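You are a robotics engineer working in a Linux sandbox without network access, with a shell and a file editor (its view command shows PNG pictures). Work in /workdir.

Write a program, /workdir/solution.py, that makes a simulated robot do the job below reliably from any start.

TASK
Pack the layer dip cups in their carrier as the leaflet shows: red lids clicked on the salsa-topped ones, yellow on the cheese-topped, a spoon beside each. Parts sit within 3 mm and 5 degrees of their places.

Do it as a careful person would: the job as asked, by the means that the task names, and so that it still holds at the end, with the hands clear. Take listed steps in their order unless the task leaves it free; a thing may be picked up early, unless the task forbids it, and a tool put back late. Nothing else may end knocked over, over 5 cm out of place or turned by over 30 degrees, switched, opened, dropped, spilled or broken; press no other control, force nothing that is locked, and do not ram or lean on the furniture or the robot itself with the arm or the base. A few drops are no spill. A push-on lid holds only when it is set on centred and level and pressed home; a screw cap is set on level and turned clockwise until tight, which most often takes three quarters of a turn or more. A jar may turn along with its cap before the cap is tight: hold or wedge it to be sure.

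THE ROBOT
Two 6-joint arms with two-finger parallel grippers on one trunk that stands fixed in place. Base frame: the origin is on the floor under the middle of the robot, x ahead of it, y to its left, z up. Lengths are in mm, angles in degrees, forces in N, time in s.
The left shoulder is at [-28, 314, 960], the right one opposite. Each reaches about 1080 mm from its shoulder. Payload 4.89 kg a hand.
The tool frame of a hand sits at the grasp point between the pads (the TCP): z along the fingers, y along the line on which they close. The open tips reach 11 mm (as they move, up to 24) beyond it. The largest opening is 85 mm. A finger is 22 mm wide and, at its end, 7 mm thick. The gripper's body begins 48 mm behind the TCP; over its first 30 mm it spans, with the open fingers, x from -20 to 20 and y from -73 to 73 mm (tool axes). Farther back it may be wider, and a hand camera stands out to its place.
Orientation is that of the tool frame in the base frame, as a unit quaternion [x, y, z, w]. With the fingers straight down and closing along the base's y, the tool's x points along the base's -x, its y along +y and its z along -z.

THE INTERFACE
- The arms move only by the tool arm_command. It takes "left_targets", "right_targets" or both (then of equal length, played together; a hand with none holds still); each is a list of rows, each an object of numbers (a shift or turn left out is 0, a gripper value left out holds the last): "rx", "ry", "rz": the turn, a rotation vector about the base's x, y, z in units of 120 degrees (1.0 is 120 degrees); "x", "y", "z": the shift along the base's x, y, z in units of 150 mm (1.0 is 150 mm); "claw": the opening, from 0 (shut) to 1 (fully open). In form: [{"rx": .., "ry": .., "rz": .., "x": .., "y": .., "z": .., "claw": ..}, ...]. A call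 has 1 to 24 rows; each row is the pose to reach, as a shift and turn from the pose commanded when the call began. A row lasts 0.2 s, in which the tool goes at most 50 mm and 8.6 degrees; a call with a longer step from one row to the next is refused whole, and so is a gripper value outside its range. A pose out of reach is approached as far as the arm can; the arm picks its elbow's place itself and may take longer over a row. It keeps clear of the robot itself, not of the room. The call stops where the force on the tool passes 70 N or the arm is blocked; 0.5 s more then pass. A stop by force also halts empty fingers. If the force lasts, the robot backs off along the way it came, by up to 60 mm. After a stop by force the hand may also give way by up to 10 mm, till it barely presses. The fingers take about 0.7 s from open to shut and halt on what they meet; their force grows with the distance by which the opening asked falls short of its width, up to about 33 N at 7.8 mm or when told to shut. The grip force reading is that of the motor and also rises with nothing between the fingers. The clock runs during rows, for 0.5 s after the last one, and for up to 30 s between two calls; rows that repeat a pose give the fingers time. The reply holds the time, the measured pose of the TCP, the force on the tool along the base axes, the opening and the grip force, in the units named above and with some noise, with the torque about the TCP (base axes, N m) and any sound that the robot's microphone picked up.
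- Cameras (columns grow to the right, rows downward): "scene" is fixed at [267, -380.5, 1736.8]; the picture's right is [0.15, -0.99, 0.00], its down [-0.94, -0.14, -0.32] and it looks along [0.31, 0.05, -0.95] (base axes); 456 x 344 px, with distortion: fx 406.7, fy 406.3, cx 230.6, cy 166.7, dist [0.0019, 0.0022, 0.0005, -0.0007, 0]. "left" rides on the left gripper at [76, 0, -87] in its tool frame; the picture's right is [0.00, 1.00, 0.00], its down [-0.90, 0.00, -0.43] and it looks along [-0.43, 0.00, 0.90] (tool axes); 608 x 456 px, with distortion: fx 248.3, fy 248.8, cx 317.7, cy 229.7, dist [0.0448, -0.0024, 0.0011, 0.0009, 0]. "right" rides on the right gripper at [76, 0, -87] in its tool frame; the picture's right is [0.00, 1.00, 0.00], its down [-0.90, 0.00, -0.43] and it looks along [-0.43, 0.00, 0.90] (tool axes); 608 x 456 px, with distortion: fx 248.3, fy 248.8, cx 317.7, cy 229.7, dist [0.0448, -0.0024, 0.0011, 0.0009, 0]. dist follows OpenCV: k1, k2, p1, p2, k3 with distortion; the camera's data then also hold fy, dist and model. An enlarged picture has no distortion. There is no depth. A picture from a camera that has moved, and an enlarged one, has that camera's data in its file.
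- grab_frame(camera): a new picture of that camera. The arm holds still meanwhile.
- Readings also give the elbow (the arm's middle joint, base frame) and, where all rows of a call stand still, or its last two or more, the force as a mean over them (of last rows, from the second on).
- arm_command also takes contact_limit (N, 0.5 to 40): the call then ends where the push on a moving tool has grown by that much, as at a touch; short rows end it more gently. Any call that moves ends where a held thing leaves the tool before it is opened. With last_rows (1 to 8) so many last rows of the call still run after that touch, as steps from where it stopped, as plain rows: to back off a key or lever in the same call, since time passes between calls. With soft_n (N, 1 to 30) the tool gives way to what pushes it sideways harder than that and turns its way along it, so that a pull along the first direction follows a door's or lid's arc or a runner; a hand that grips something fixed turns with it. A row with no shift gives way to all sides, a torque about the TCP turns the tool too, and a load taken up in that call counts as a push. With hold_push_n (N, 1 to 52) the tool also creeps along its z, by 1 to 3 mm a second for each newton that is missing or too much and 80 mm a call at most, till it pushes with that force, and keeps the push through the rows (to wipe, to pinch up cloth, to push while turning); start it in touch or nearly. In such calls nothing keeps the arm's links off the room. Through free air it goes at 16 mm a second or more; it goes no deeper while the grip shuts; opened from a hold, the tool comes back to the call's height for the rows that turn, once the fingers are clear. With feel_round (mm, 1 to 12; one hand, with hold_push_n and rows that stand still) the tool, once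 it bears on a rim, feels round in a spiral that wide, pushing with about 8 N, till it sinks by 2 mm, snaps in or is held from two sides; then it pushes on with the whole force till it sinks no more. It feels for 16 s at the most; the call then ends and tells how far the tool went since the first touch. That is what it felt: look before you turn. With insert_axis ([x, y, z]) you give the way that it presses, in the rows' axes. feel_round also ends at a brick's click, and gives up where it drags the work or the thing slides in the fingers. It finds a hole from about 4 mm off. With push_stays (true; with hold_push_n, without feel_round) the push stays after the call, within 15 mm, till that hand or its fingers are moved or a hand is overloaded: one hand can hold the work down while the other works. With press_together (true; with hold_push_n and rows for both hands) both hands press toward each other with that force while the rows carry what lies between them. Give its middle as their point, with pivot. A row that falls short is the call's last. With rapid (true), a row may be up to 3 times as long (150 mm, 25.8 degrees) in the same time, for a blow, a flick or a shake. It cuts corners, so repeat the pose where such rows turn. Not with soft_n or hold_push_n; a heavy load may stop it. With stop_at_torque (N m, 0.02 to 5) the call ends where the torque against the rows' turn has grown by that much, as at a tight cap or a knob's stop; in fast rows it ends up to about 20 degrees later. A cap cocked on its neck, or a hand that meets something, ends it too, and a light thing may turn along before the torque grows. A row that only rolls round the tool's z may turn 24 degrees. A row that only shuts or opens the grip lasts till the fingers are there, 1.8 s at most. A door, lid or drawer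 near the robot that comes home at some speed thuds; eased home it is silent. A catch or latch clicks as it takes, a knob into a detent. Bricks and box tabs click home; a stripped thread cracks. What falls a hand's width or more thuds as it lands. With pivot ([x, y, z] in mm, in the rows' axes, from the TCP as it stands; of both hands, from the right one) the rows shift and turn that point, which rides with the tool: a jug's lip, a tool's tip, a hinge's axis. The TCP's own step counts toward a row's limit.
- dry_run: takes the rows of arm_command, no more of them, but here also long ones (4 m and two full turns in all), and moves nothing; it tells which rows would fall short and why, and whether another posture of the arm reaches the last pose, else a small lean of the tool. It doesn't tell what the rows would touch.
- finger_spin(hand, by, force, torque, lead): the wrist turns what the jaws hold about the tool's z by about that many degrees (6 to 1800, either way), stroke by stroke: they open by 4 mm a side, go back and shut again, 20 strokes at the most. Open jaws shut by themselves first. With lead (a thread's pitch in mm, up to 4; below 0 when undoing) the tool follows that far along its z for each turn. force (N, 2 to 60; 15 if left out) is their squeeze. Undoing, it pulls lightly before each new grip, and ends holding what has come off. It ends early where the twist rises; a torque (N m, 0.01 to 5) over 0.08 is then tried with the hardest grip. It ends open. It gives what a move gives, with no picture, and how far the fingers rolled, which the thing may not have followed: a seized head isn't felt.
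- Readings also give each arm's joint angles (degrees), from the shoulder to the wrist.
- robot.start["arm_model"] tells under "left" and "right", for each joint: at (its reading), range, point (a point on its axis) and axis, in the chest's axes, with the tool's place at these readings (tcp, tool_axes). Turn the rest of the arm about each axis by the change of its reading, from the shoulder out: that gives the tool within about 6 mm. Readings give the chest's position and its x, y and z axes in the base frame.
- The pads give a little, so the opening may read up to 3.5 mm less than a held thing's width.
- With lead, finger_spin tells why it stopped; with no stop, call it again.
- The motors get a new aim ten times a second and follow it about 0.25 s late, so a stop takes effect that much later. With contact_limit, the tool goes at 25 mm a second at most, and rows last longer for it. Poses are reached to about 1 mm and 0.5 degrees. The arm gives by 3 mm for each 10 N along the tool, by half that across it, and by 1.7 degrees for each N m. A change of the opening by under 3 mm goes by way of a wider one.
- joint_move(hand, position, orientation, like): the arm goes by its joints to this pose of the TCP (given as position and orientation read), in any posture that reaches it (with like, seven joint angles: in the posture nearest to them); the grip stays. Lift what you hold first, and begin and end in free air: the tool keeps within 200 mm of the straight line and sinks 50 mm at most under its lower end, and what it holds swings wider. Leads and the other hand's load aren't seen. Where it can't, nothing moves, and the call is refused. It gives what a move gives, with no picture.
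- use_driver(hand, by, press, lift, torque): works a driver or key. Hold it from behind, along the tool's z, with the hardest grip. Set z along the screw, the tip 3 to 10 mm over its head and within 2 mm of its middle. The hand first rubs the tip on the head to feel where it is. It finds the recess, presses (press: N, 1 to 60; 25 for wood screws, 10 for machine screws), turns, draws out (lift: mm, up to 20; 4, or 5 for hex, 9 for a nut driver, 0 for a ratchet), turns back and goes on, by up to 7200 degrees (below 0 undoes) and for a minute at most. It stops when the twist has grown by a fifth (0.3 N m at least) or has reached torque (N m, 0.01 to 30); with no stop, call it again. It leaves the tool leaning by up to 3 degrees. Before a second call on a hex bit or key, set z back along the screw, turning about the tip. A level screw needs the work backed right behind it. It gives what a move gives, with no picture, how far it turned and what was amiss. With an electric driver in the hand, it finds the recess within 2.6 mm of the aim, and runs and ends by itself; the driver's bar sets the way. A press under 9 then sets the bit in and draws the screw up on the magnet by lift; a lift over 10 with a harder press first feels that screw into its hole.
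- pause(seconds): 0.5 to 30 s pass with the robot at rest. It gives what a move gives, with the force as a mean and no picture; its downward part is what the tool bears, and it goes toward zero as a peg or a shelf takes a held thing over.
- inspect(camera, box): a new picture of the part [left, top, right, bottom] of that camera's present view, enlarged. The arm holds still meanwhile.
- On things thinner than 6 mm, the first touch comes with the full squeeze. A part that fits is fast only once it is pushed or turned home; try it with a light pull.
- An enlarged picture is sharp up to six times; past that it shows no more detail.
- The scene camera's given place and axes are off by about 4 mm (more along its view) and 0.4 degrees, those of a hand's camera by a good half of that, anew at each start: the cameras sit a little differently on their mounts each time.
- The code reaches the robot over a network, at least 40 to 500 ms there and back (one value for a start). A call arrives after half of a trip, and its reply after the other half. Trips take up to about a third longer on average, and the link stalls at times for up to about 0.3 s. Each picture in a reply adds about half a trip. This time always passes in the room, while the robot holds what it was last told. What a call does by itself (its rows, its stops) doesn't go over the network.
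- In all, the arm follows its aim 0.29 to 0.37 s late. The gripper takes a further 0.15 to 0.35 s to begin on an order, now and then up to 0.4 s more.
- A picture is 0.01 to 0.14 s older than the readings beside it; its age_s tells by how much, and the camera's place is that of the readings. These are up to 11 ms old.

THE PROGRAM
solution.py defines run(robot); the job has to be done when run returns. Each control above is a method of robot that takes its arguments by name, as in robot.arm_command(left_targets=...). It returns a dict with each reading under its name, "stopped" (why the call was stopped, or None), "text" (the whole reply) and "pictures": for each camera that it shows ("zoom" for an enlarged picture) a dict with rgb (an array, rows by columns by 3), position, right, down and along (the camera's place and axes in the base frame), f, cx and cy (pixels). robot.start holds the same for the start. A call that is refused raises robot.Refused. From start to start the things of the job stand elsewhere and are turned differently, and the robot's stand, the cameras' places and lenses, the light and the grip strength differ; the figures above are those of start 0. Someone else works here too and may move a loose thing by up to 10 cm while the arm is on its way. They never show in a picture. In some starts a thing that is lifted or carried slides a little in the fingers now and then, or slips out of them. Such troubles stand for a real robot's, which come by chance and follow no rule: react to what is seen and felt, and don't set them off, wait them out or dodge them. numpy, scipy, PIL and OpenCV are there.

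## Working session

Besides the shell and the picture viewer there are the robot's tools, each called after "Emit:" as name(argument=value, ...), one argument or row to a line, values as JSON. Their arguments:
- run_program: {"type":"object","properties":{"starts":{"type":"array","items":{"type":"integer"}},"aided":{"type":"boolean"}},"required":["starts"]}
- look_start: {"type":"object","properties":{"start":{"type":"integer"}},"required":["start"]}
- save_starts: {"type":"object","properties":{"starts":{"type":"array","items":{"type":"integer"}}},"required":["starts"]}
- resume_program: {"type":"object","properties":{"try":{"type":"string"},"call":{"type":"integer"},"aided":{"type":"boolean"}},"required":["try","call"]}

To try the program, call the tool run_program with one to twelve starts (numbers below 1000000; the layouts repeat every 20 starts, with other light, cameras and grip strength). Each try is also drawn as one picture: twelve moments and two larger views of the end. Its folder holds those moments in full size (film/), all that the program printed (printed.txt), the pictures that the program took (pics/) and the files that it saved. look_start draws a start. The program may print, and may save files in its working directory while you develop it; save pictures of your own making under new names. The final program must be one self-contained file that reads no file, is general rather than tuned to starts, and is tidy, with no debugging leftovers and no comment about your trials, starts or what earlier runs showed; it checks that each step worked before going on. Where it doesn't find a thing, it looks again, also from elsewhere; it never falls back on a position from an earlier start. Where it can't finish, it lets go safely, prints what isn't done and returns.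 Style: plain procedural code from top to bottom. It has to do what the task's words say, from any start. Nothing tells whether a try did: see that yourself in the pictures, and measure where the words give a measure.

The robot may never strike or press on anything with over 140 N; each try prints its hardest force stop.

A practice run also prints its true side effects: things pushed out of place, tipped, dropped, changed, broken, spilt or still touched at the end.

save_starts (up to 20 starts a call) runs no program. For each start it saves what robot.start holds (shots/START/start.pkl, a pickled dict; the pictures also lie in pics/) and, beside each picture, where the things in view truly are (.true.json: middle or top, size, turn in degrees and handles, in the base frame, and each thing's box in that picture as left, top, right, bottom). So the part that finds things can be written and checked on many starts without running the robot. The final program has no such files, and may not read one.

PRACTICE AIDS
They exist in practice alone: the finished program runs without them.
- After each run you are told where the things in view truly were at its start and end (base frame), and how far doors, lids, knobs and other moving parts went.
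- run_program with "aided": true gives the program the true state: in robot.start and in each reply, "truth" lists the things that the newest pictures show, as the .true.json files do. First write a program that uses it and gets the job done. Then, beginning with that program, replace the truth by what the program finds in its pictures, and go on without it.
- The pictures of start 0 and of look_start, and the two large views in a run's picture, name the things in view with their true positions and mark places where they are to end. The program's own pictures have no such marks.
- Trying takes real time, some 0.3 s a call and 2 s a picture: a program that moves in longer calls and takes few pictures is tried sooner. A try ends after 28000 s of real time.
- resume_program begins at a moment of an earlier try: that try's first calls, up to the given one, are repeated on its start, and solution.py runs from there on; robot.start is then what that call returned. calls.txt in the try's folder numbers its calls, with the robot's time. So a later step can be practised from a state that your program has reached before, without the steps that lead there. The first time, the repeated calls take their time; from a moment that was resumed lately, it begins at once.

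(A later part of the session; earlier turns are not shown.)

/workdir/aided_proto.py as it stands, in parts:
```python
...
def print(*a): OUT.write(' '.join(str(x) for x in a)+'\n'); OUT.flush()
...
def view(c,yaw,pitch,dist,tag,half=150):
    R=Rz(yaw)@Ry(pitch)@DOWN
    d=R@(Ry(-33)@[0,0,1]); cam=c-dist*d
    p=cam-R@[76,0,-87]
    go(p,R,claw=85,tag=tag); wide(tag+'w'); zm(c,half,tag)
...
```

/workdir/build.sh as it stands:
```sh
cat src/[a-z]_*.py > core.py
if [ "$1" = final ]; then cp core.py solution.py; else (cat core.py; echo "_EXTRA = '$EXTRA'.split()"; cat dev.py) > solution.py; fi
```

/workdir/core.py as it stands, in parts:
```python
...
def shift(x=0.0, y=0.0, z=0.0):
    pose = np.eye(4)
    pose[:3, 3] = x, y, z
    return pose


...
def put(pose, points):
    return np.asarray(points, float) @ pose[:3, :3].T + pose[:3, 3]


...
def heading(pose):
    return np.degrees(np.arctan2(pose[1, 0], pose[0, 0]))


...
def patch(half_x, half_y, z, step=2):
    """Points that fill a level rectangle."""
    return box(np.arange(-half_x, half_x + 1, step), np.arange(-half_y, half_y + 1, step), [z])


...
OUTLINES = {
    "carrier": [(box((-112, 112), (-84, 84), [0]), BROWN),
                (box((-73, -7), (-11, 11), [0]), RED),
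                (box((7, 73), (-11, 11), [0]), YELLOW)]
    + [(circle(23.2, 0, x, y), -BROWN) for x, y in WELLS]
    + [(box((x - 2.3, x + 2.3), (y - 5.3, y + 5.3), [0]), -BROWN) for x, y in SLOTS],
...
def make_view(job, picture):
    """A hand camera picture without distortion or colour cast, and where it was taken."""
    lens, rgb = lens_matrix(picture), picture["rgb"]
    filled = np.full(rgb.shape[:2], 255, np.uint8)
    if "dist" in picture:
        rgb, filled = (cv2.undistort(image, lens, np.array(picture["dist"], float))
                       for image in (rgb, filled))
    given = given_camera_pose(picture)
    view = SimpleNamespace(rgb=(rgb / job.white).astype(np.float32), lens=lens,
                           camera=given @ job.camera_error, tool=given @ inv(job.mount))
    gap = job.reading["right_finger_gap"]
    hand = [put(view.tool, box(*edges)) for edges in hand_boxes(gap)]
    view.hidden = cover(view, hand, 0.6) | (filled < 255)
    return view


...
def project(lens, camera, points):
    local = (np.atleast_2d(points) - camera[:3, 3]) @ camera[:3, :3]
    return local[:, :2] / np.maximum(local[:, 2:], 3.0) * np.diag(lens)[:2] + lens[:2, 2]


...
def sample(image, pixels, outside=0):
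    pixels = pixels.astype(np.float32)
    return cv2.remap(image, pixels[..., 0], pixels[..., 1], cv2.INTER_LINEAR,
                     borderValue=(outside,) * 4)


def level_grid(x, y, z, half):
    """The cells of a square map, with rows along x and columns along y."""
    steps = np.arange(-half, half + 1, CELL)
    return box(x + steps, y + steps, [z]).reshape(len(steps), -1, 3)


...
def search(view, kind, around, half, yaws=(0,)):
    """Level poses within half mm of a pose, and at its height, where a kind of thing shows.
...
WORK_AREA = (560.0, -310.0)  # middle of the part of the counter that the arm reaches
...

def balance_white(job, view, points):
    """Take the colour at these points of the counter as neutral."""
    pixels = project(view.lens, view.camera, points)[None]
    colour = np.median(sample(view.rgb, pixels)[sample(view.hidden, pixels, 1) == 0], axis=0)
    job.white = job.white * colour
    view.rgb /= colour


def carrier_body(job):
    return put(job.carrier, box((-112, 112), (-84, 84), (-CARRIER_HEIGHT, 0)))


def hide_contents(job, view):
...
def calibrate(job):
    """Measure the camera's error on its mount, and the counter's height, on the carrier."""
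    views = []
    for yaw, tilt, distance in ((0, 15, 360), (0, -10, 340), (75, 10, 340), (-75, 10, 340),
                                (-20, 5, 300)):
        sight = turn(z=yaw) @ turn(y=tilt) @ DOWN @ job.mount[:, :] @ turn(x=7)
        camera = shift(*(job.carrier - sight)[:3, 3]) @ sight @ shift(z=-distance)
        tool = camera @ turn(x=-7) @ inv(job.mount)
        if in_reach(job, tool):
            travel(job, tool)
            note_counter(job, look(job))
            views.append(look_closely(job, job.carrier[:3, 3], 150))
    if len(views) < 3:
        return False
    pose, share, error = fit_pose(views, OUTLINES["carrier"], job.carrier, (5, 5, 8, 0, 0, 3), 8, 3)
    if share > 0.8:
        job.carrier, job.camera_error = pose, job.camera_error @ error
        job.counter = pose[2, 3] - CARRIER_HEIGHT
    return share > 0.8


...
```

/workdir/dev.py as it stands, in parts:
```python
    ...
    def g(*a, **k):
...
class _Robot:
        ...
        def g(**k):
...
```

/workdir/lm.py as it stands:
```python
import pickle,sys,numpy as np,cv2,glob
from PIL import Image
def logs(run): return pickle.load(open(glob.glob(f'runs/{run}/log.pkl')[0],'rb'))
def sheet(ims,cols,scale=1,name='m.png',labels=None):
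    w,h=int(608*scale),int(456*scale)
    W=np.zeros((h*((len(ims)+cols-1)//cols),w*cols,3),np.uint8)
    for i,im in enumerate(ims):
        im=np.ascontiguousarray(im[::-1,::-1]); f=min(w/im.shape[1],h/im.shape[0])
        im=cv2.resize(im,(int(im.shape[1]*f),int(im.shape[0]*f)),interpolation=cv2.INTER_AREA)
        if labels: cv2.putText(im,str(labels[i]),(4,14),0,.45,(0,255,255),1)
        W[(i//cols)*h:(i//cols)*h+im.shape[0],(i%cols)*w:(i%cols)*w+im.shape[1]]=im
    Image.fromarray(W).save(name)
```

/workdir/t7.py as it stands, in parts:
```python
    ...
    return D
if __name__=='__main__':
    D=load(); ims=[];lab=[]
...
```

Emit:
run_program(
  starts=[0],
  aided=true,
)

```text
start 0: the program ran to its end; ended at 20 s after 10 calls; force stops 0; side effects: none; picture: runs/010_start0/film.png
truly, at the start (base frame, mm): cup carrier middle [685.0, -335.0, 756.0], turned -90.0 degrees; hot dip cup middle [754.0, -132.0, 774.0], turned -108.0 degrees; tasting spoon middle [487.0, -273.0, 793.0], turned -58.0 degrees; hot dip cup middle [485.0, -163.0, 774.0], turned -76.0 degrees; tasting spoon middle [507.0, -305.0, 793.0], turned -58.0 degrees; mild dip cup middle [665.0, -164.0, 774.0], turned 21.0 degrees; tasting spoon middle [527.0, -338.0, 793.0], turned -58.0 degrees; mild dip cup middle [574.0, -142.0, 774.0], turned 40.0 degrees; tasting spoon middle [547.0, -370.0, 793.0], turned -58.0 degrees; red cup lid middle [657.0, -536.0, 747.0], turned -175.0 degrees; red cup lid middle [541.0, -474.0, 747.0], turned -57.0 degrees; yellow cup lid middle [514.0, -575.0, 747.0], turned 103.0 degrees; yellow cup lid middle [760.0, -586.0, 747.0], turned -114.0 degrees; auger middle [665.0, -55.0, 839.0], turned -90.0 degrees; heat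 knob middle [505.0, -20.0, 749.0], turned -90.0 degrees; auger bearing middle [580.0, -40.0, 757.0], turned -90.0 degrees
truly, at the end (base frame, mm): cup carrier middle [685.0, -335.0, 756.0], turned -90.0 degrees; hot dip cup middle [754.0, -132.0, 774.0], turned -108.0 degrees; tasting spoon middle [487.0, -273.0, 793.0], turned -58.0 degrees; hot dip cup middle [485.0, -163.0, 774.0], turned -76.0 degrees; tasting spoon middle [507.0, -305.0, 793.0], turned -58.0 degrees; mild dip cup middle [665.0, -164.0, 774.0], turned 21.0 degrees; tasting spoon middle [527.0, -338.0, 793.0], turned -58.0 degrees; mild dip cup middle [574.0, -142.0, 774.0], turned 40.0 degrees; tasting spoon middle [547.0, -370.0, 793.0], turned -58.0 degrees; red cup lid middle [657.0, -536.0, 747.0], turned -175.0 degrees; red cup lid middle [541.0, -474.0, 747.0], turned -57.0 degrees; yellow cup lid middle [514.0, -575.0, 747.0], turned 103.0 degrees; yellow cup lid middle [760.0, -586.0, 747.0], turned -114.0 degrees; auger middle [665.0, -55.0, 839.0], turned -90.0 degrees; small fountain tier middle [501.0, 305.0, 755.0], turned -90.0 degrees; medium fountain tier middle [570.0, 417.0, 756.0], turned -90.0 degrees
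Not done: the packing was given up, as the carrier is not to be seen.
```

```bash
cd /workdir && cat runs/010_start0/out.txt; python -c "
from lm import *
L,m=logs('010_start0')
sheet([e['pic']['rgb'] for e in L],2,1)
for e in L: print(e['white'], e['pic']['position'])
"
```

```text
   0.0 get_ready
   4.8   find_carrier
  19.5     STUCK the carrier is not to be seen
  19.5   STUCK the carrier is not to be seen
  19.5 cpu 3.6228366499999995 pics 4
[128. 128. 128.] [ 254.2 -290.5 1366. ]
[109.3984375  110.78515625  91.82324219] [ 512.7 -250.2 1301.5]
[119.90087832 112.71192283  97.31347564] [ 403.6  -44.7 1300.6]
[96.62500637 95.48437883 78.48827911] [ 659.1 -236.1 1287. ]
```

View /workdir/m.png

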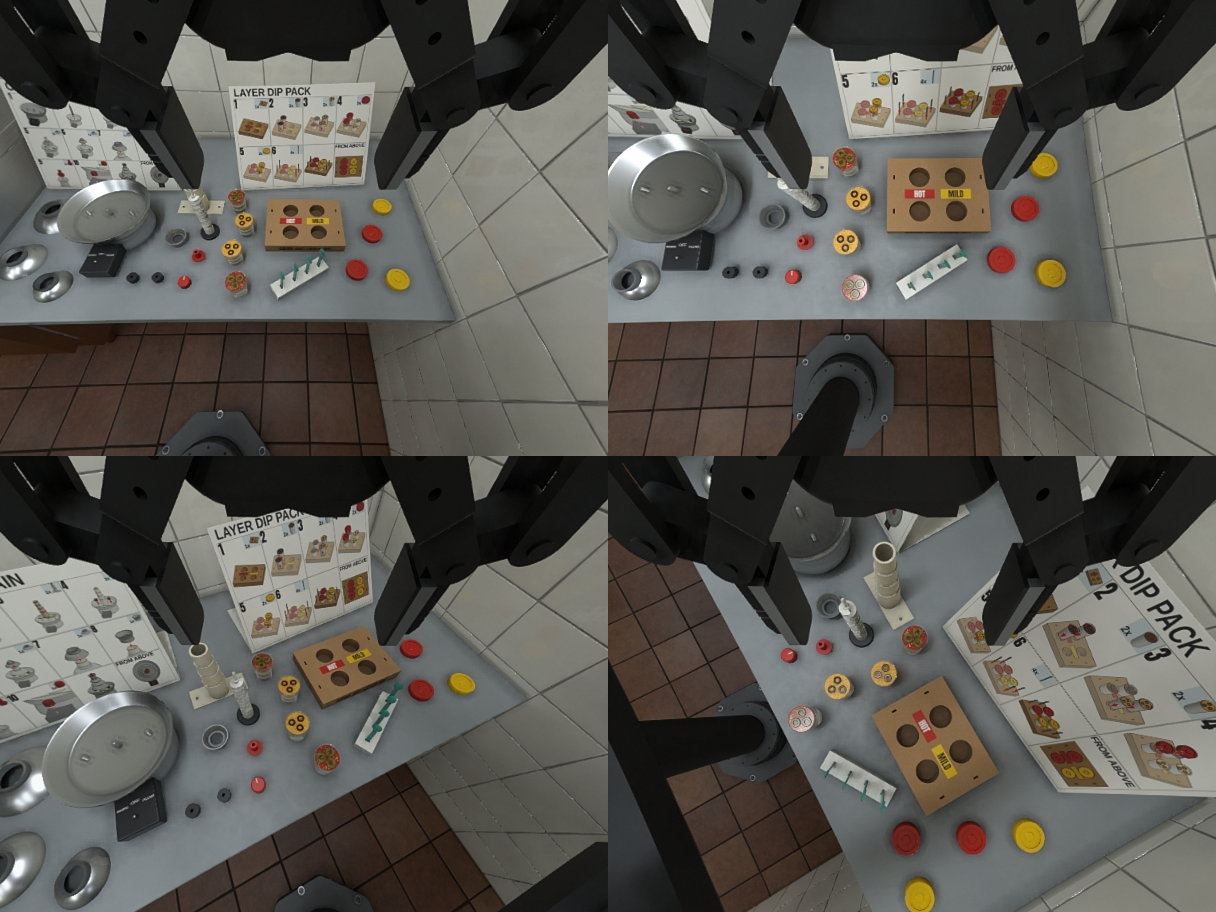

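```bash
cd /workdir && python - <<'E'
import re
p='src/f_finding.py'; s=open(p).read()
old=s[s.index('def balance_white'):s.index('def carrier_body')]
new='''def balance_white(job, view, points):
    """Take the most common colour at these points of the counter as neutral."""
    pixels = project(view.lens, view.camera, points)[None]
    colours = sample(view.rgb, pixels)[sample(view.hidden, pixels, 1) == 0] + 0.01
    tints = np.log(colours) @ np.array([[1, -1, 0], [0, -1, 1], [0, 0.2, 0]]).T
    alike = cdist(tints, tints) < 0.04
    colour = np.median(colours[alike[np.argmax(alike.sum(axis=1))]], axis=0)
    job.white = job.white * colour
    view.rgb /= colour


'''
s=s.replace(old,new).replace('job.mount[:, :]','job.mount')
open(p,'w').write(s)
E
sh build.sh; cat > u1.py <<'E'
from core import *
from lm import *
np.set_printoptions(precision=1, suppress=True, linewidth=220)
def mk(e,white=None):
    grid = level_grid(*WORK_AREA, 740.0, 480)
    return SimpleNamespace(reading=e['read'],white=e['white'].copy() if white is None else white,mount=e['mount'],camera_error=e['camera_error'],counter=e['counter'],carrier=e['carrier'],packed=[],held=None,loose=[],grid=grid,clear=np.zeros(grid.shape[:2],bool))
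def V(e): 
    j=mk(e); return make_view(j,e['pic'])
def draw(view,kind,pose,img=None,col=(0,255,0)):
    if img is None:
        img=np.clip(view.rgb*128,0,255).astype(np.uint8); img[view.hidden>0]=img[view.hidden>0]*0.6+(0,0,90)
    for pts,_ in OUTLINES[kind]:
        h=cv2.convexHull((project(view.lens,view.camera,put(pose,pts))*16).astype(np.int32))
        cv2.polylines(img,[h],True,col,1,cv2.LINE_AA,4)
    return img
if __name__=='__main__':
    L,m=logs('010_start0')
    for e in L:
        j=mk(e,np.full(3,128.)); v=make_view(j,e['pic'])
        balance_white(j,v,patch(240, 240, j.counter, 10) + (*WORK_AREA, 0)); print(j.white)
        print([(g[:3,3],heading(g)) for g in search(v,'carrier',shift(*WORK_AREA,772),360,np.arange(-180,180,5))])
E
python u1.py
```

```text
[113.8 119.3 120.1]
[(array([ 677., -337.,  772.]), np.float64(-89.99999999999999))]
[124.9 131.4 132.5]
[(array([ 680., -334.,  772.]), np.float64(-89.99999999999999))]
[100.4 105.4 105.9]
[(array([ 680., -331.,  772.]), np.float64(-89.99999999999999))]
[100.9 105.2 105.2]
[(array([ 683., -337.,  772.]), np.float64(-89.99999999999999))]
```

Emit:
run_program(
  starts=[0],
  aided=true,
)

```text
start 0: the program ran to its end; ended at 633 s after 389 calls; force stops 0; side effects: none; picture: runs/011_start0/film.png
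truly, at the start (base frame, mm): cup carrier middle [685.0, -335.0, 756.0], turned -90.0 degrees; hot dip cup middle [754.0, -132.0, 774.0], turned -108.0 degrees; tasting spoon middle [487.0, -273.0, 793.0], turned -58.0 degrees; hot dip cup middle [485.0, -163.0, 774.0], turned -76.0 degrees; tasting spoon middle [507.0, -305.0, 793.0], turned -58.0 degrees; mild dip cup middle [665.0, -164.0, 774.0], turned 21.0 degrees; tasting spoon middle [527.0, -338.0, 793.0], turned -58.0 degrees; mild dip cup middle [574.0, -142.0, 774.0], turned 40.0 degrees; tasting spoon middle [547.0, -370.0, 793.0], turned -58.0 degrees; red cup lid middle [657.0, -536.0, 747.0], turned -175.0 degrees; red cup lid middle [541.0, -474.0, 747.0], turned -57.0 degrees; yellow cup lid middle [514.0, -575.0, 747.0], turned 103.0 degrees; yellow cup lid middle [760.0, -586.0, 747.0], turned -114.0 degrees; auger middle [665.0, -55.0, 839.0], turned -90.0 degrees; heat knob middle [505.0, -20.0, 749.0], turned -90.0 degrees; auger bearing middle [580.0, -40.0, 757.0], turned -90.0 degrees
truly, at the end (base frame, mm): cup carrier middle [685.0, -335.0, 756.0], turned -90.0 degrees; hot dip cup middle [647.0, -295.0, 778.0], turned -124.0 degrees; tasting spoon middle [724.0, -239.0, 793.0], turned -90.0 degrees; hot dip cup middle [723.0, -295.0, 778.0], turned -166.0 degrees; tasting spoon middle [646.0, -238.0, 793.0], turned -90.0 degrees; mild dip cup middle [646.0, -375.0, 778.0], turned 36.0 degrees; tasting spoon middle [723.0, -433.0, 793.0], turned -90.0 degrees; mild dip cup middle [724.0, -375.0, 778.0], turned 55.0 degrees; tasting spoon middle [646.0, -433.0, 793.0], turned -90.0 degrees; red cup lid middle [647.0, -295.0, 811.0], turned -175.0 degrees; red cup lid middle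 [723.0, -295.0, 811.0], turned -42.0 degrees; yellow cup lid middle [724.0, -375.0, 811.0], turned 88.0 degrees; yellow cup lid middle [646.0, -375.0, 811.0], turned -144.0 degrees; small fountain tier middle [501.0, 305.0, 755.0], turned -90.0 degrees; medium fountain tier middle [570.0, 417.0, 756.0], turned -90.0 degrees; auger middle [665.0, -55.0, 839.0], turned -90.0 degrees
```

```bash
cd /workdir && wc runs/011_start0/out.txt; cut -c1-190 runs/011_start0/out.txt | head -130
```

```text
  392  4592 26279 runs/011_start0/out.txt
   0.0 get_ready
   4.8   find_carrier
   7.8     fit carrier <[ 680.6 -335.2  772. ] h-90 l0.0> share 0.77 err [-4.4 -0.2  0. ] truetilt 0 dyaw -0 pic1
   7.8   wall -691.0 front 420.0
   7.8   survey <[ 342.9 -291.1 1291.7] h-0 l9.1>
   7.8     wall -691.0 front 420.0
   7.8     fit red lid <[ 537.3 -472.7  740. ] h0 l0.0> share 0.93 err [-3.7  1.3  0. ] truetilt 0 pic5
   7.8     fit red lid <[ 651.8 -535.   740. ] h0 l0.0> share 0.91 err [-5.2  1.   0. ] truetilt 0 pic5
   7.8     fit yellow lid <[ 509.3 -573.8  740. ] h0 l0.0> share 0.94 err [-4.7  1.2  0. ] truetilt 0 pic5
   7.8     fit yellow lid <[ 736.8 -579.4  740. ] h0 l0.0> share 0.05 err [-23.2   6.6   0. ] truetilt 0 pic5
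   7.8     fit rack <[ 512.4 -318.7  764. ] h-59 l0.0> share 0.85  pic5
   7.8     fit salsa cup <[ 482.  -163.2  740. ] h0 l0.0> share 0.98 err [-3.  -0.2  0. ] truetilt 0 pic6
   7.8     fit cheese cup <[ 570.9 -142.1  740. ] h-0 l0.0> share 0.96 err [-3.1 -0.1  0. ] truetilt 0 pic6
   7.8     fit cheese cup <[ 661.2 -165.1  740. ] h-0 l0.0> share 0.88 err [-3.8 -1.1  0. ] truetilt 0 pic6
   7.8     fit rack <[ 512.8 -319.5  764. ] h-59 l0.0> share 0.87  pic6
   7.8     fit red lid <[ 652.  -535.1  740. ] h0 l0.0> share 0.93 err [-5.   0.9  0. ] truetilt 0 pic7
   7.8     fit yellow lid <[ 753.4 -584.9  740. ] h0 l0.0> share 0.93 err [-6.6  1.1  0. ] truetilt 0 pic7
   7.8     fit salsa cup <[ 749.1 -133.4  740. ] h0 l0.0> share 0.91 err [-4.9 -1.4  0. ] truetilt 0 pic8
   7.8     fit cheese cup <[ 661.4 -164.9  740. ] h0 l0.0> share 0.93 err [-3.6 -0.9  0. ] truetilt 0 pic8
   7.8   calibrate
  17.4     wall -691.0 front 420.0
  20.1     wall -691.0 front 420.0
  24.1     wall -691.0 front 420.0
  29.9     wall -691.0 front 372.0
  33.3     wall -691.0 front 372.0
  33.3   -> True
  33.3 loose [('red lid', array([ 537.3, -472.7])), ('yellow lid', array([ 509.3, -573.8])), ('salsa cup', array([ 482. , -163.2])), ('cheese cup', array([ 570.9, -142.1])), ('rack', array([
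  33.3 pack salsa cup <[-40.  39. -28.] h0 l0.0>
  33.3   fetch_round salsa cup
  33.3     choose <[ 482.  -163.2  799. ] h120 l0.0>
  33.3     close_in salsa cup <[ 482.  -163.2  799. ] h120 l0.0> 70
  41.1       fit salsa cup <[ 483.7 -163.   740.3] h0 l0.0> share 0.80 err [-1.3  0.   0.3] truetilt 0 pic19
  42.7       settle miss [-0.1 -0.8  0.7]
  50.9       fit salsa cup <[ 484.4 -163.   740.3] h0 l0.0> share 0.67 err [-0.6 -0.   0.3] truetilt 0 pic20
  52.5       settle miss [-0.5  0.3  0.3]
  52.5     -> True
  52.5     take salsa cup <[ 484.4 -163.   740.3] h120 l0.0>
  56.6     -> True gap 50.9
  56.6   -> True
  56.6   seat_cup <[-40.  39. -28.] h0 l0.0>
  56.6     choose <[ 723.6 -295.5  803.2] h29 l0.6>
  62.4     fit carrier <[ 684.  -335.   772.3] h-90 l0.0> share 1.00 err [-1.   0.   0.3] truetilt 0 dyaw -0 pic21
  67.8     fit salsa cup <[ 723.4 -295.2  798.5] h30 l0.1> share 0.89 err [-0.5 -0.2  0.5] truetilt 0 pic22
  67.8     held [ 0.4 -0.5 58.7] [ 0.3  0.6 -0.2] gap 50.9
  70.2     settle miss [ 0.2 -0.5 -0.9]
  70.2     NOTE stopped in row 19 (right hand): the force on the tool changed by as much as was asked; the commanded pose now lies on the row's line, as far along as the tool got [-0.2, 0.1,
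  74.8     lower 0.29
  74.8   -> True
  78.4   check_packed salsa cup <[-40.  39. -28.] h0 l0.0>
  78.4     fit salsa cup <[ 723.  -294.9  744.3] h-90 l0.3> share 0.93 err [-0.2  0.2  0.3] truetilt 0 pic23
  78.4     fit carrier <[ 684.3 -334.8  772.3] h-90 l0.0> share 0.99 err [-0.7  0.2  0.3] truetilt 0 dyaw -0 pic23
  78.4   -> <[-40.   38.5 -27.9] h0 l0.3>
  78.4 -> <[-40.   38.5 -27.9] h0 l0.3>
  78.4 pack salsa cup <[-40. -39. -28.] h0 l0.0>
  78.4   fetch_round salsa cup
  78.4     choose <[ 749.1 -133.4  799. ] h45 l12.0>
  78.4     close_in salsa cup <[ 749.1 -133.4  799. ] h45 l12.0> 70
  84.4       fit salsa cup <[ 753.1 -131.8  740.3] h0 l0.0> share 0.91 err [-0.9  0.2  0.3] truetilt 0 pic24
  86.2       settle miss [-0.5  1.3  1. ]
  94.4       fit salsa cup <[ 753.8 -132.1  740.3] h0 l0.0> share 0.81 err [-0.2 -0.1  0.3] truetilt 0 pic25
  97.2       settle miss [0.2 0.2 0.4]
  97.2     -> True
  97.2     take salsa cup <[ 753.8 -132.1  740.3] h45 l0.0>
 101.2     -> True gap 50.4
 101.2   -> True
 101.2   seat_cup <[-40. -39. -28.] h0 l0.0>
 101.2     choose <[ 645.5 -295.   803.2] h29 l12.1>
 106.2     fit carrier <[ 683.9 -334.9  772.3] h-90 l0.0> share 1.00 err [-1.1  0.1  0.3] truetilt 0 dyaw -0 pic26
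 111.5     fit salsa cup <[ 645.4 -295.4  799.1] h30 l0.2> share 0.86 err [-0.6  0.5  0.1] truetilt 0 pic27
 111.5     held [12.3 -0.5 57.6] [ 0.4 12.1 -0.3] gap 50.4
 113.9     settle miss [ 0.1 -0.4 -0. ]
 113.9     NOTE stopped in row 20 (right hand): the force on the tool changed by as much as was asked; the commanded pose now lies on the row's line, as far along as the tool got [-0.1, -0.4
 118.7     lower 0.21
 118.7   -> True
 122.3   check_packed salsa cup <[-40. -39. -28.] h0 l0.0>
 122.3     fit salsa cup <[ 644.9 -294.6  743.9] h-90 l0.1> share 0.94 err [-0.1  0.5 -0.1] truetilt 0 pic28
 122.3     fit carrier <[ 684.1 -335.2  772.3] h-90 l0.0> share 1.00 err [-0.9 -0.2  0.3] truetilt 0 dyaw -0 pic28
 122.3   -> <[-40.4 -39.4 -28.4] h0 l0.1>
 122.3 -> <[-40.4 -39.4 -28.4] h0 l0.1>
 122.3 pack cheese cup <[ 40.  39. -28.] h0 l0.0>
 122.3   fetch_round cheese cup
 122.3     choose <[ 570.9 -142.1  799. ] h30 l0.0>
 122.3     close_in cheese cup <[ 570.9 -142.1  799. ] h30 l0.0> 70
 128.2       fit cheese cup <[ 573.8 -141.1  740.3] h-0 l0.0> share 0.89 err [-0.2  0.9  0.3] truetilt 0 pic29
 129.8       settle miss [-0.5  0.1  0.7]
 138.0       fit cheese cup <[ 573.6 -141.6  740.3] h0 l0.0> share 0.89 err [-0.4  0.4  0.3] truetilt 0 pic30
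 142.0       settle miss [ 0.3  0.5 -0.5]
 142.0     -> True
 142.0     take cheese cup <[ 573.6 -141.6  740.3] h30 l0.0>
 146.0     -> True gap 50.3
 146.0   -> True
 146.0   seat_cup <[ 40.  39. -28.] h0 l0.0>
 146.0     choose <[ 722.7 -375.8  804. ] h45 l0.2>
 151.8     fit carrier <[ 684.6 -334.7  772.3] h-90 l0.0> share 1.00 err [-0.4  0.3  0.3] truetilt 0 dyaw -0 pic31
 157.0     fit cheese cup <[ 723.4 -374.2  798.1] h45 l0.6> share 0.88 err [-0.4 -0.5  0.1] truetilt 1 pic32
 157.0     held [-0.7 -0.3 59.6] [ 0.2 -0.1  0.4] gap 50.3
 161.6     settle miss [-0.  -0.   0.4]
 161.6     NOTE stopped in row 19 (right hand): the force on the tool changed by as much as was asked; the commanded pose now lies on the row's line, as far along as the tool got [-0.4, 0.3,
 166.2     lower 0.14
 166.2   -> True
 169.8   check_packed cheese cup <[ 40.  39. -28.] h0 l0.0>
 169.8     fit cheese cup <[ 723.2 -374.8  744.4] h-90 l0.1> share 1.00 err [0.1 0.2 0.4] truetilt 0 pic33
 169.8     fit carrier <[ 684.7 -334.6  772.3] h-90 l0.0> share 0.99 err [-0.3  0.4  0.3] truetilt 0 dyaw -0 pic33
 169.8   -> <[ 40.   38.7 -27.9] h0 l0.1>
 169.8 -> <[ 40.   38.7 -27.9] h0 l0.1>
 169.8 pack cheese cup <[ 40. -39. -28.] h0 l0.0>
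 169.8   fetch_round cheese cup
 169.8     choose <[ 661.4 -164.9  799. ] h30 l0.0>
 169.8     close_in cheese cup <[ 661.4 -164.9  799. ] h30 l0.0> 70
 175.8       fit cheese cup <[ 665.1 -163.7  740.3] h0 l0.0> share 0.92 err [0.1 0.3 0.3] truetilt 0 pic34
 177.4       settle miss [-0.2  1.  -0.5]
 185.6       fit cheese cup <[ 665.2 -164.1  740.3] h0 l0.0> share 0.86 err [ 0.2 -0.1  0.3] truetilt 0 pic35
 188.4       settle miss [ 0.4 -0.5  0.1]
 188.4     -> True
 188.4     take cheese cup <[ 665.2 -164.1  740.3] h30 l0.0>
 192.2     -> True gap 50.6
 192.2   -> True
 192.2   seat_cup <[ 40. -39. -28.] h0 l0.0>
 192.2     choose <[ 645.4 -374.4  803.4] h45 l0.0>
 197.4     fit carrier <[ 684.3 -335.2  772.3] h-90 l0.0> share 0.99 err [-0.7 -0.2  0.3] truetilt 0 dyaw -0 pic36
 202.9     fit cheese cup <[ 645.4 -375.5  799.6] h45 l0.2> share 0.88 err [-0.7 -0.4  0.6] truetilt 0 pic37
 202.9     held [ 0.   0.1 59. ] [-0.   0.3  0. ] gap 50.6
 208.9     settle miss [ 0.5 -0.2  0. ]
 208.9     NOTE stopped in row 19 (right hand): the force on the tool changed by as much as was asked; the commanded pose now lies on the row's line, as far along as the tool got [0.6, -1.3,
 213.5     lower 0.27
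 213.5   -> True
 217.1   check_packed cheese cup <[ 40. -39. -28.] h0 l0.0>
 217.1     fit cheese cup <[ 645.1 -374.9  744.6] h-90 l0.2> share 0.97 err [-0.8  0.   0.6] truetilt 0 pic38
 217.1     fit carrier <[ 684.2 -335.3  772.3] h-90 l0.0> share 0.82 err [-0.8 -0.3  0.3] truetilt 0 dyaw -0 pic38
 217.1   -> <[ 39.7 -38.9 -27.6] h0 l0.2>
```

View /workdir/runs/011_start0/film.png

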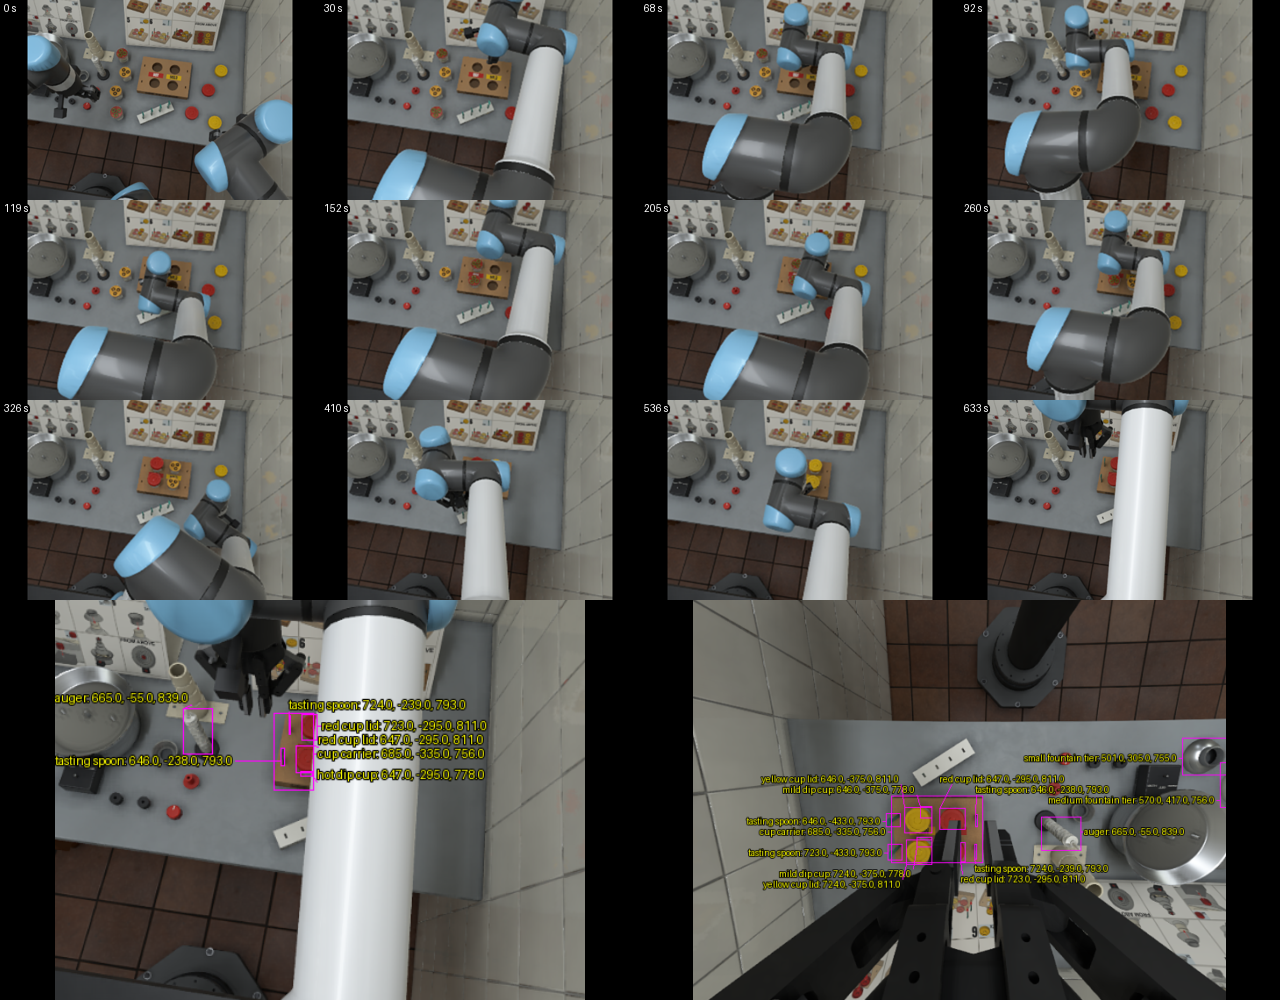

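```bash
cd /workdir && cut -c1-150 runs/011_start0/out.txt | sed -n '131,175p;255,330p;392p'; ls runs/011_start0; cat runs/011_start0/printed.txt | head
```

```text
 217.1 -> <[ 39.7 -38.9 -27.6] h0 l0.2>
 217.1 pack red lid <[-40.3  38.2  32. ] h0 l0.0>
 217.1   fetch_round red lid
 217.1     choose <[ 537.3 -472.7  762. ] h30 l0.0>
 217.1     close_in red lid <[ 537.3 -472.7  762. ] h30 l0.0> 74
 223.1       fit red lid <[ 541.3 -473.3  740.3] h0 l0.0> share 1.00 err [0.3 0.7 0.3] truetilt 0 pic39
 224.7       settle miss [-0.3  0.6  0.4]
 234.4       fit red lid <[ 541.3 -473.3  740.3] h0 l0.0> share 0.98 err [0.3 0.7 0.3] truetilt 0 pic40
 236.0       settle miss [-0.2  0.2  0.1]
 236.0     -> True
 236.0     take red lid <[ 541.3 -473.3  740.3] h30 l0.0>
 239.8     -> True gap 58.0
 239.8   -> True
 239.8   seat_lid <[-40.3  38.2  32. ] h0 l0.0>
 239.8     choose <[ 722.5 -295.   826.2] h45 l0.2>
 245.6     fit carrier <[ 684.  -334.7  772.3] h-90 l0.0> share 1.00 err [-1.   0.3  0.3] truetilt 0 dyaw -0 pic41
 250.9     fit red lid <[ 722.2 -296.   836.8] h45 l0.3> share 0.94 err [-0.8  0.  -0.2] truetilt 0 pic42
 250.9     held [ 0.   0.1 21.8] [-0.2  0.1 -0. ] gap 58.0
 253.3     settle miss [-0.5 -0.1  1.2]
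 253.3     NOTE heard: snap [0.5, -0.4, 0.8]
 253.3     NOTE stopped in row 20 (right hand): the force on the tool changed by as much as was asked; the commanded pose now lies on the row's line, 
 258.2     lower 0.12
 258.2   -> True
 261.8   check_packed red lid <[-40.3  38.2  32. ] h0 l0.0>
 261.8     fit red lid <[ 722.9 -294.7  804.5] h-90 l0.1> share 1.00 err [-0.1  0.3  0.5] truetilt 0 pic43
 261.8     fit carrier <[ 684.2 -334.8  772.3] h-90 l0.0> share 1.00 err [-0.8  0.2  0.3] truetilt 0 dyaw -0 pic43
 261.8   -> <[-40.4  38.5  32.2] h0 l0.1>
 261.8 -> <[-40.4  38.5  32.2] h0 l0.1>
 261.8 pack red lid <[-40.5 -39.3  32. ] h0 l0.0>
 261.8   fetch_round red lid
 261.8     choose <[ 653.7 -533.4  763.8] h45 l12.0>
 261.8     close_in red lid <[ 653.7 -533.4  763.8] h45 l12.0> 74
 268.1       fit red lid <[ 656.7 -535.9  740.3] h0 l0.0> share 1.00 err [-0.3  0.1  0.3] truetilt 0 pic44
 271.1       settle miss [-0.   0.   0.5]
 280.7       fit red lid <[ 657.1 -535.7  740.3] h0 l0.0> share 0.92 err [0.1 0.3 0.3] truetilt 0 pic45
 282.3       settle miss [-0.2  0.2 -0.3]
 282.3     -> True
 282.3     take red lid <[ 657.1 -535.7  740.3] h45 l0.0>
 286.1     -> True gap 57.4
 286.1   -> True
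 286.1   seat_lid <[-40.5 -39.3  32. ] h0 l0.0>
 286.1     choose <[ 647.  -292.4  828.4] h45 l12.0>
 291.7     fit carrier <[ 684.2 -334.9  772.3] h-90 l0.0> share 1.00 err [-0.8  0.1  0.3] truetilt 0 dyaw -0 pic46
 296.8     fit red lid <[ 644.8 -293.6  837.2] h45 l0.5> share 0.81 err [-0.3  0.4  0.2] truetilt 0 pic47
 296.8     held [-2.5  0.  24.2] [  0.4 -11.9  -0.1] gap 57.4
 424.1     -> True gap 3.0
 424.1   -> True
 424.1   seat_spoon <[-97.  39. -28.] h0 l0.0>
 424.1     choose <[ 724.  -238.3  832.2] h-1 l24.2>
 429.2     fit carrier <[ 684.1 -335.   772.3] h-90 l0.0> share 1.00 err [-0.9 -0.   0.3] truetilt 0 dyaw -0 pic63
 433.4     fit handle <[ 722.6 -239.   796. ] h-90 l0.2> share 0.00 err [ 0.4 -0.  -0. ] truetilt 0 dyaw 1 pic64
 433.4     held [-36.3   0.   80.1] [-19. -19.  88.] gap 3.0
 435.6     settle miss [ 0.2  0.1 -1. ]
 435.6     fit handle <[ 723.4 -238.3  777.3] h-90 l0.1> share 0.00 err [-0.7 -0.3  0.3] truetilt 0 dyaw 1 pic65
 435.6     held [-36.3   0.   80.1] [-19. -19.  88.] gap 3.0
 435.6     fit carrier <[ 684.1 -334.7  772.3] h-90 l0.0> share 1.00 err [-0.9  0.3  0.3] truetilt 0 dyaw -0 pic65
 444.7     settle miss [-0.4 -0.7 -0. ]
 444.7     NOTE stopped in row 24 (right hand): the force on the tool changed by as much as was asked; the commanded pose now lies on the row's line, 
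 450.3     lower 0.00
 450.3   -> True
 453.9   check_packed spoon <[-97.  39. -28.] h0 l0.0>
 453.9     fit spoon <[ 723.5 -237.2  744.3] h-90 l2.4> share 0.61 err [-0.5 -0.3  0.2] truetilt 2 dyaw -0 pic66
 453.9     fit carrier <[ 684.2 -334.8  772.3] h-90 l0.0> share 1.00 err [-0.8  0.2  0.3] truetilt 0 dyaw -0 pic66
 453.9   -> <[-97.7  38.8 -28. ] h0 l2.4>
 453.9 -> <[-97.7  38.8 -28. ] h0 l2.4>
 453.9 pack spoon <[-97. -39. -28.] h0 l0.0>
 453.9   fetch_spoon
 453.9     choose <[ 515.6 -319.6  864.3] h32 l0.0>
 458.3     fit rack <[ 515.4 -319.5  764.3] h-58 l0.0> share 0.94 err [-0.6  0.5  0.3] truetilt 0 dyaw -0 pic67
 458.3     spoons_in [-19.0, 19.0, 57.0]
 458.3     choose <[ 505.5 -303.3  832.3] h32 l12.0>
 458.3     close_in rack <[ 505.5 -303.3  832.3] h32 l12.0> 22
 463.0       fit rack <[ 515.3 -319.7  764.3] h-58 l0.0> share 0.93 err [-0.7  0.3  0.3] truetilt 0 dyaw -0 pic68
 464.6       settle miss [-0.2 -0.4 -0.8]
 471.5       fit rack <[ 515.6 -319.7  764.3] h-58 l0.0> share 0.90 err [-0.4  0.3  0.3] truetilt 0 dyaw -0 pic69
 474.3       settle miss [0.7 0.  0.9]
 474.3     -> True
 474.3     fit spoon <[ 505.5 -303.3  744.3] h-58 l2.8> share 0.56 err [-0.3 -0.4  0.2] truetilt 3 dyaw -0 pic70
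 474.3     fit spoon <[ 505.2 -302.8  744.3] h122 l3.8> share 0.27 err [-0.3 -0.6  0.2] truetilt 3 dyaw 180 pic70
 474.3     take spoon <[ 505.7 -303.5  744.3] h-58 l0.0>
 478.2     -> True gap 3.2
 478.2   -> True
 478.2   seat_spoon <[-97. -39. -28.] h0 l0.0>
 478.2     choose <[ 645.1 -238.   831.4] h-0 l11.9>
 482.4     fit carrier <[ 683.5 -335.2  772.3] h-90 l0.0> share 0.83 err [-1.5 -0.2  0.3] truetilt 0 dyaw -0 pic71
 486.7     fit handle <[ 645.3 -236.6  796.4] h-90 l0.9> share 0.93 err [ 0.7 -0.2  0.4] truetilt 1 dyaw -0 pic72
 486.7     held [-19.1   0.7  84.9] [-9.5 -9.1 89.6] gap 3.2
 490.3     settle miss [ 0.4 -0.3  0.1]
 490.3     fit handle <[ 644.2 -237.6  776.2] h-90 l0.7> share 0.88 err [ 0.1 -0.1  0.2] truetilt 1 dyaw -0 pic73
 490.3     held [-18.9   0.9  84.9] [-9.8 -8.9 89.6] gap 3.2
 490.3     fit carrier <[ 683.5 -335.2  772.3] h-90 l0.0> share 1.00 err [-1.5 -0.2  0.3] truetilt 0 dyaw -0 pic73
 499.4     settle miss [ 0.3 -0.5  0.2]
 499.4     NOTE stopped in row 5 (right hand): the force on the tool changed by as much as was asked; the commanded pose now lies on the row's line, a
 501.2     lower 27.23
 502.4     fit handle <[ 643.6 -237.5  777.7] h-90 l0.4> share 0.84 err [-1.2 -0.2  1.7] truetilt 0 dyaw -0 pic74
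 502.4     held [-17.3   0.9  84.3] [-9.8 -8.8 89.5] gap 3.2
 502.4     fit carrier <[ 684.4 -335.   772.3] h-90 l0.0> share 1.00 err [-0.6 -0.   0.3] truetilt 0 dyaw -0 pic74
 511.4     settle miss [-0.8 -0.5  0.9]
 511.4     NOTE stopped in row 3 (right hand): the force on the tool changed by as much as was asked; the commanded pose now lies on the row's line, a
 512.8     lower 29.03
 514.0     fit handle <[ 648.3 -237.8  778.3] h-90 l0.4> share 0.93 err [ 1.2 -0.2  0.3] truetilt 0 dyaw -0 pic75
 514.0     held [-19.3   0.9  85.2] [-9.8 -8.6 89.5] gap 3.2
 514.0     fit carrier <[ 684.7 -335.3  772.3] h-90 l0.0> share 1.00 err [-0.3 -0.3  0.3] truetilt 0 dyaw -0 pic75
 523.0     settle miss [-0.3 -0.6  1.1]
 523.0     NOTE stopped in row 23 (right hand): the force on the tool changed by as much as was asked; the commanded pose now lies on the row's line, 
 528.4     lower -0.18
 528.4   -> True
 532.2   check_packed spoon <[-97. -39. -28.] h0 l0.0>
 532.2     fit spoon <[ 646.  -238.2  744.3] h-90 l0.2> share 0.65 err [ 0.2 -0.3  0.3] truetilt 0 dyaw -0 pic76
 532.2     fit carrier <[ 683.5 -334.7  772.3] h-90 l0.0> share 0.80 err [-1.5  0.3  0.3] truetilt 0 dyaw 0 pic76
 532.2   -> <[-96.5 -37.3 -28. ] h-0 l0.2>
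 532.2 -> <[-96.5 -37.3 -28. ] h-0 l0.2>
 532.2 pack spoon <[ 97.  39. -28.] h0 l0.0>
 532.2   fetch_spoon
 532.2     choose <[ 515.6 -319.7  864.3] h32 l0.0>
 536.5     fit rack <[ 515.1 -318.7  764.3] h-58 l0.0> share 0.94 err [-0.9  0.3  0.3] truetilt 0 dyaw -0 pic77
 536.5     spoons_in [19.0, 57.0]
 536.5     choose <[ 525.  -334.9  832.3] h32 l0.0>
 536.5     close_in rack <[ 525.  -334.9  832.3] h32 l0.0> 22
 541.0       fit rack <[ 515.1 -318.6  764.3] h-58 l0.0> share 0.94 err [-0.9  0.4  0.3] truetilt 0 dyaw -0 pic78
 542.5       settle miss [ 0.2 -0.8 -0.2]
 632.4 cpu 17.044819628 pics 93
calls.txt
film
film.png
log.pkl
out.txt
pics
printed.txt
solution.py
```

```bash
cd /workdir && cat > show.py <<'E'
from u1 import *
import sys
run=sys.argv[1]; ids=[int(a) for a in sys.argv[2:]]
L,m=logs(run); ims=[]
for i in ids:
    e=L[i]; v=V(e); img=np.clip(v.rgb*128,0,255).astype(np.uint8); img[v.hidden>0]=img[v.hidden>0]*0.8+(0,0,50)
    for f in e.get('fits',[]): draw(v,f[0],f[1],img,(0,255,0) if f[2]>.55 else (255,0,255))
    ims.append(img)
sheet(ims,2 if len(ims)<5 else 3,1 if len(ims)<5 else .75,labels=ids)
E
python show.py 011_start0 64 65 72 73 66 20; grep -E "spoon|handle|lower|settle" runs/011_start0/out.txt | tail -32 | cut -c1-140
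```

```text
 532.2 pack spoon <[ 97.  39. -28.] h0 l0.0>
 532.2   fetch_spoon
 536.5     spoons_in [19.0, 57.0]
 542.5       settle miss [ 0.2 -0.8 -0.2]
 551.0       settle miss [-0.5  0.2 -0.2]
 551.0     fit spoon <[ 525.2 -334.9  744.3] h-58 l3.3> share 0.52 err [-0.2 -0.2  0.2] truetilt 3 dyaw -0 pic80
 551.0     fit spoon <[ 525.3 -335.   744.3] h122 l3.2> share 0.28 err [-0.8 -0.5  0.2] truetilt 3 dyaw 180 pic80
 551.0     take spoon <[ 525.3 -334.9  744.3] h-58 l0.0>
 555.1   seat_spoon <[ 97.  39. -28.] h0 l0.0>
 563.8     fit handle <[ 723.3 -430.3  797.8] h-90 l0.2> share 1.00 err [ 0.4 -0.4  0.8] truetilt 0 dyaw -1 pic82
 567.4     settle miss [ 0.1 -0.6  0.4]
 567.4     fit handle <[ 723.1 -431.3  775.8] h-90 l0.3> share 1.00 err [ 0.2 -0.5 -0.2] truetilt 0 dyaw -1 pic83
 570.3     settle miss [ 0.2 -0.1 -0.6]
 575.9     lower -0.30
 579.5   check_packed spoon <[ 97.  39. -28.] h0 l0.0>
 579.5     fit spoon <[ 723.7 -432.1  744.3] h-90 l1.7> share 0.76 err [ 0.6 -0.6  0.3] truetilt 2 dyaw -0 pic84
 579.5 pack spoon <[ 97. -39. -28.] h0 l0.0>
 579.5   fetch_spoon
 584.0     spoons_in [57.0]
 590.3       settle miss [ 0.1 -0.6 -0.6]
 598.7       settle miss [ 0.1 -0.3  0.6]
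 598.7     fit spoon <[ 544.8 -367.   744.3] h-58 l3.7> share 0.68 err [-0.7 -0.8  0.2] truetilt 4 dyaw -0 pic88
 598.7     fit spoon <[ 544.4 -366.5  744.3] h122 l5.0> share 0.39 err [-2.2 -1.8  0.1] truetilt 4 dyaw 180 pic88
 598.7     take spoon <[ 545.2 -367.4  744.3] h-58 l0.0>
 602.6   seat_spoon <[ 97. -39. -28.] h0 l0.0>
 610.8     fit handle <[ 646.  -431.1  797.9] h-90 l0.1> share 1.00 err [ 1.  -0.2  0.9] truetilt 1 dyaw -0 pic90
 616.8     settle miss [0.  0.3 0.5]
 616.8     fit handle <[ 645.4 -431.9  775.8] h-90 l0.5> share 1.00 err [ 1.  -0.2  0.8] truetilt 2 dyaw 0 pic91
 618.5     settle miss [0.2 0.1 0.4]
 623.8     lower 0.50
 627.6   check_packed spoon <[ 97. -39. -28.] h0 l0.0>
 627.6     fit spoon <[ 646.  -431.7  744.2] h-90 l1.5> share 0.81 err [-0.  -0.   0.2] truetilt 2 dyaw -0 pic92
```

View /workdir/m.png

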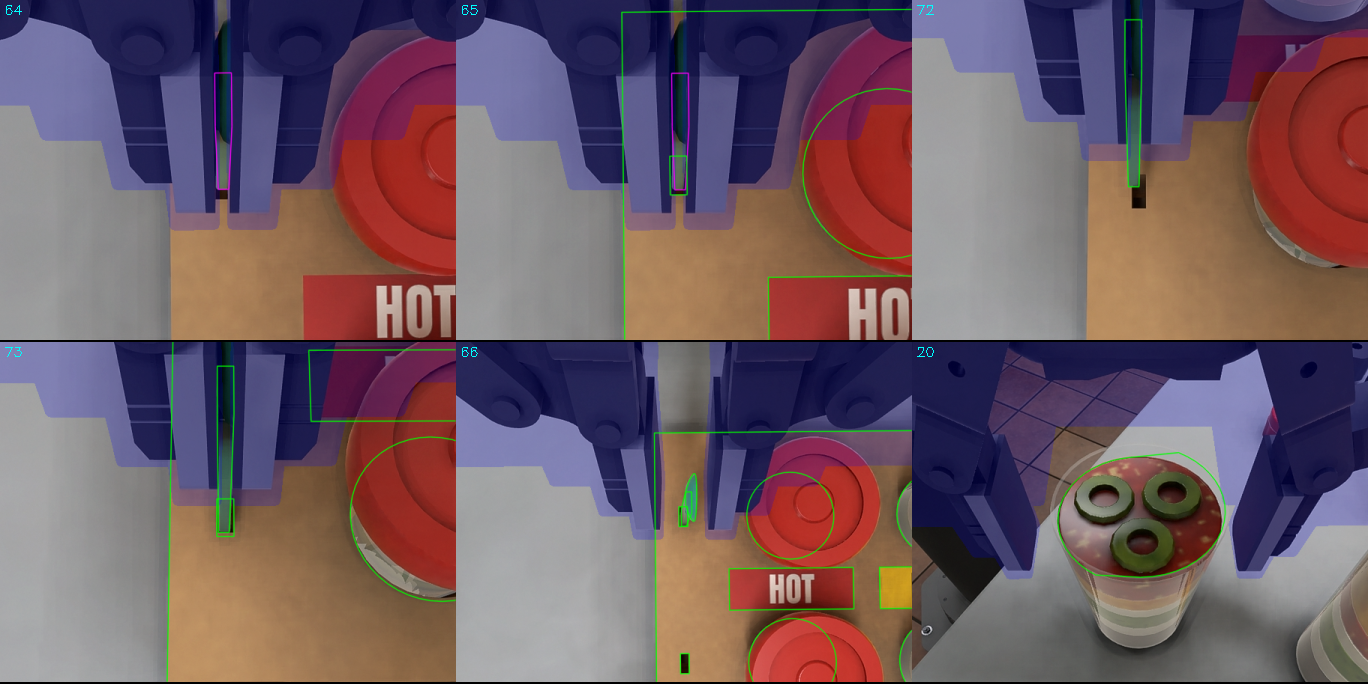

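```bash
cd /workdir; python -c "
from lm import *
L,m=logs('011_start0')
im=np.repeat((m*255).astype(np.uint8)[...,None],3,2)
sheet([im]+[L[i]['pic']['rgb'] for i in (9,11,13,15,17,10,14,18)],3,.75)
"; grep -n -A8 "pack spoon" runs/011_start0/out.txt | head -12 | cut -c1-150
```

```text
240: 399.9 pack spoon <[-97.  39. -28.] h0 l0.0>
241- 399.9   fetch_spoon
242- 399.9     choose <[ 512.8 -319.5  864. ] h31 l12.0>
243- 403.9     fit rack <[ 515.9 -319.6  764.3] h-59 l0.0> share 0.93 err [-0.1  0.4  0.3] truetilt 0 dyaw -1 pic59
244- 403.9     spoons_in [-57.0, -19.0, 19.0, 57.0]
245- 403.9     choose <[ 486.1 -271.   832.3] h31 l24.0>
246- 403.9     close_in rack <[ 486.1 -271.   832.3] h31 l24.0> 22
247- 408.8       fit rack <[ 515.8 -319.7  764.3] h-59 l0.0> share 0.95 err [-0.2  0.3  0.3] truetilt 0 dyaw -1 pic60
248- 410.4       settle miss [ 0.4 -0.2 -0.9]
--
275: 453.9 pack spoon <[-97. -39. -28.] h0 l0.0>
276- 453.9   fetch_spoon
```

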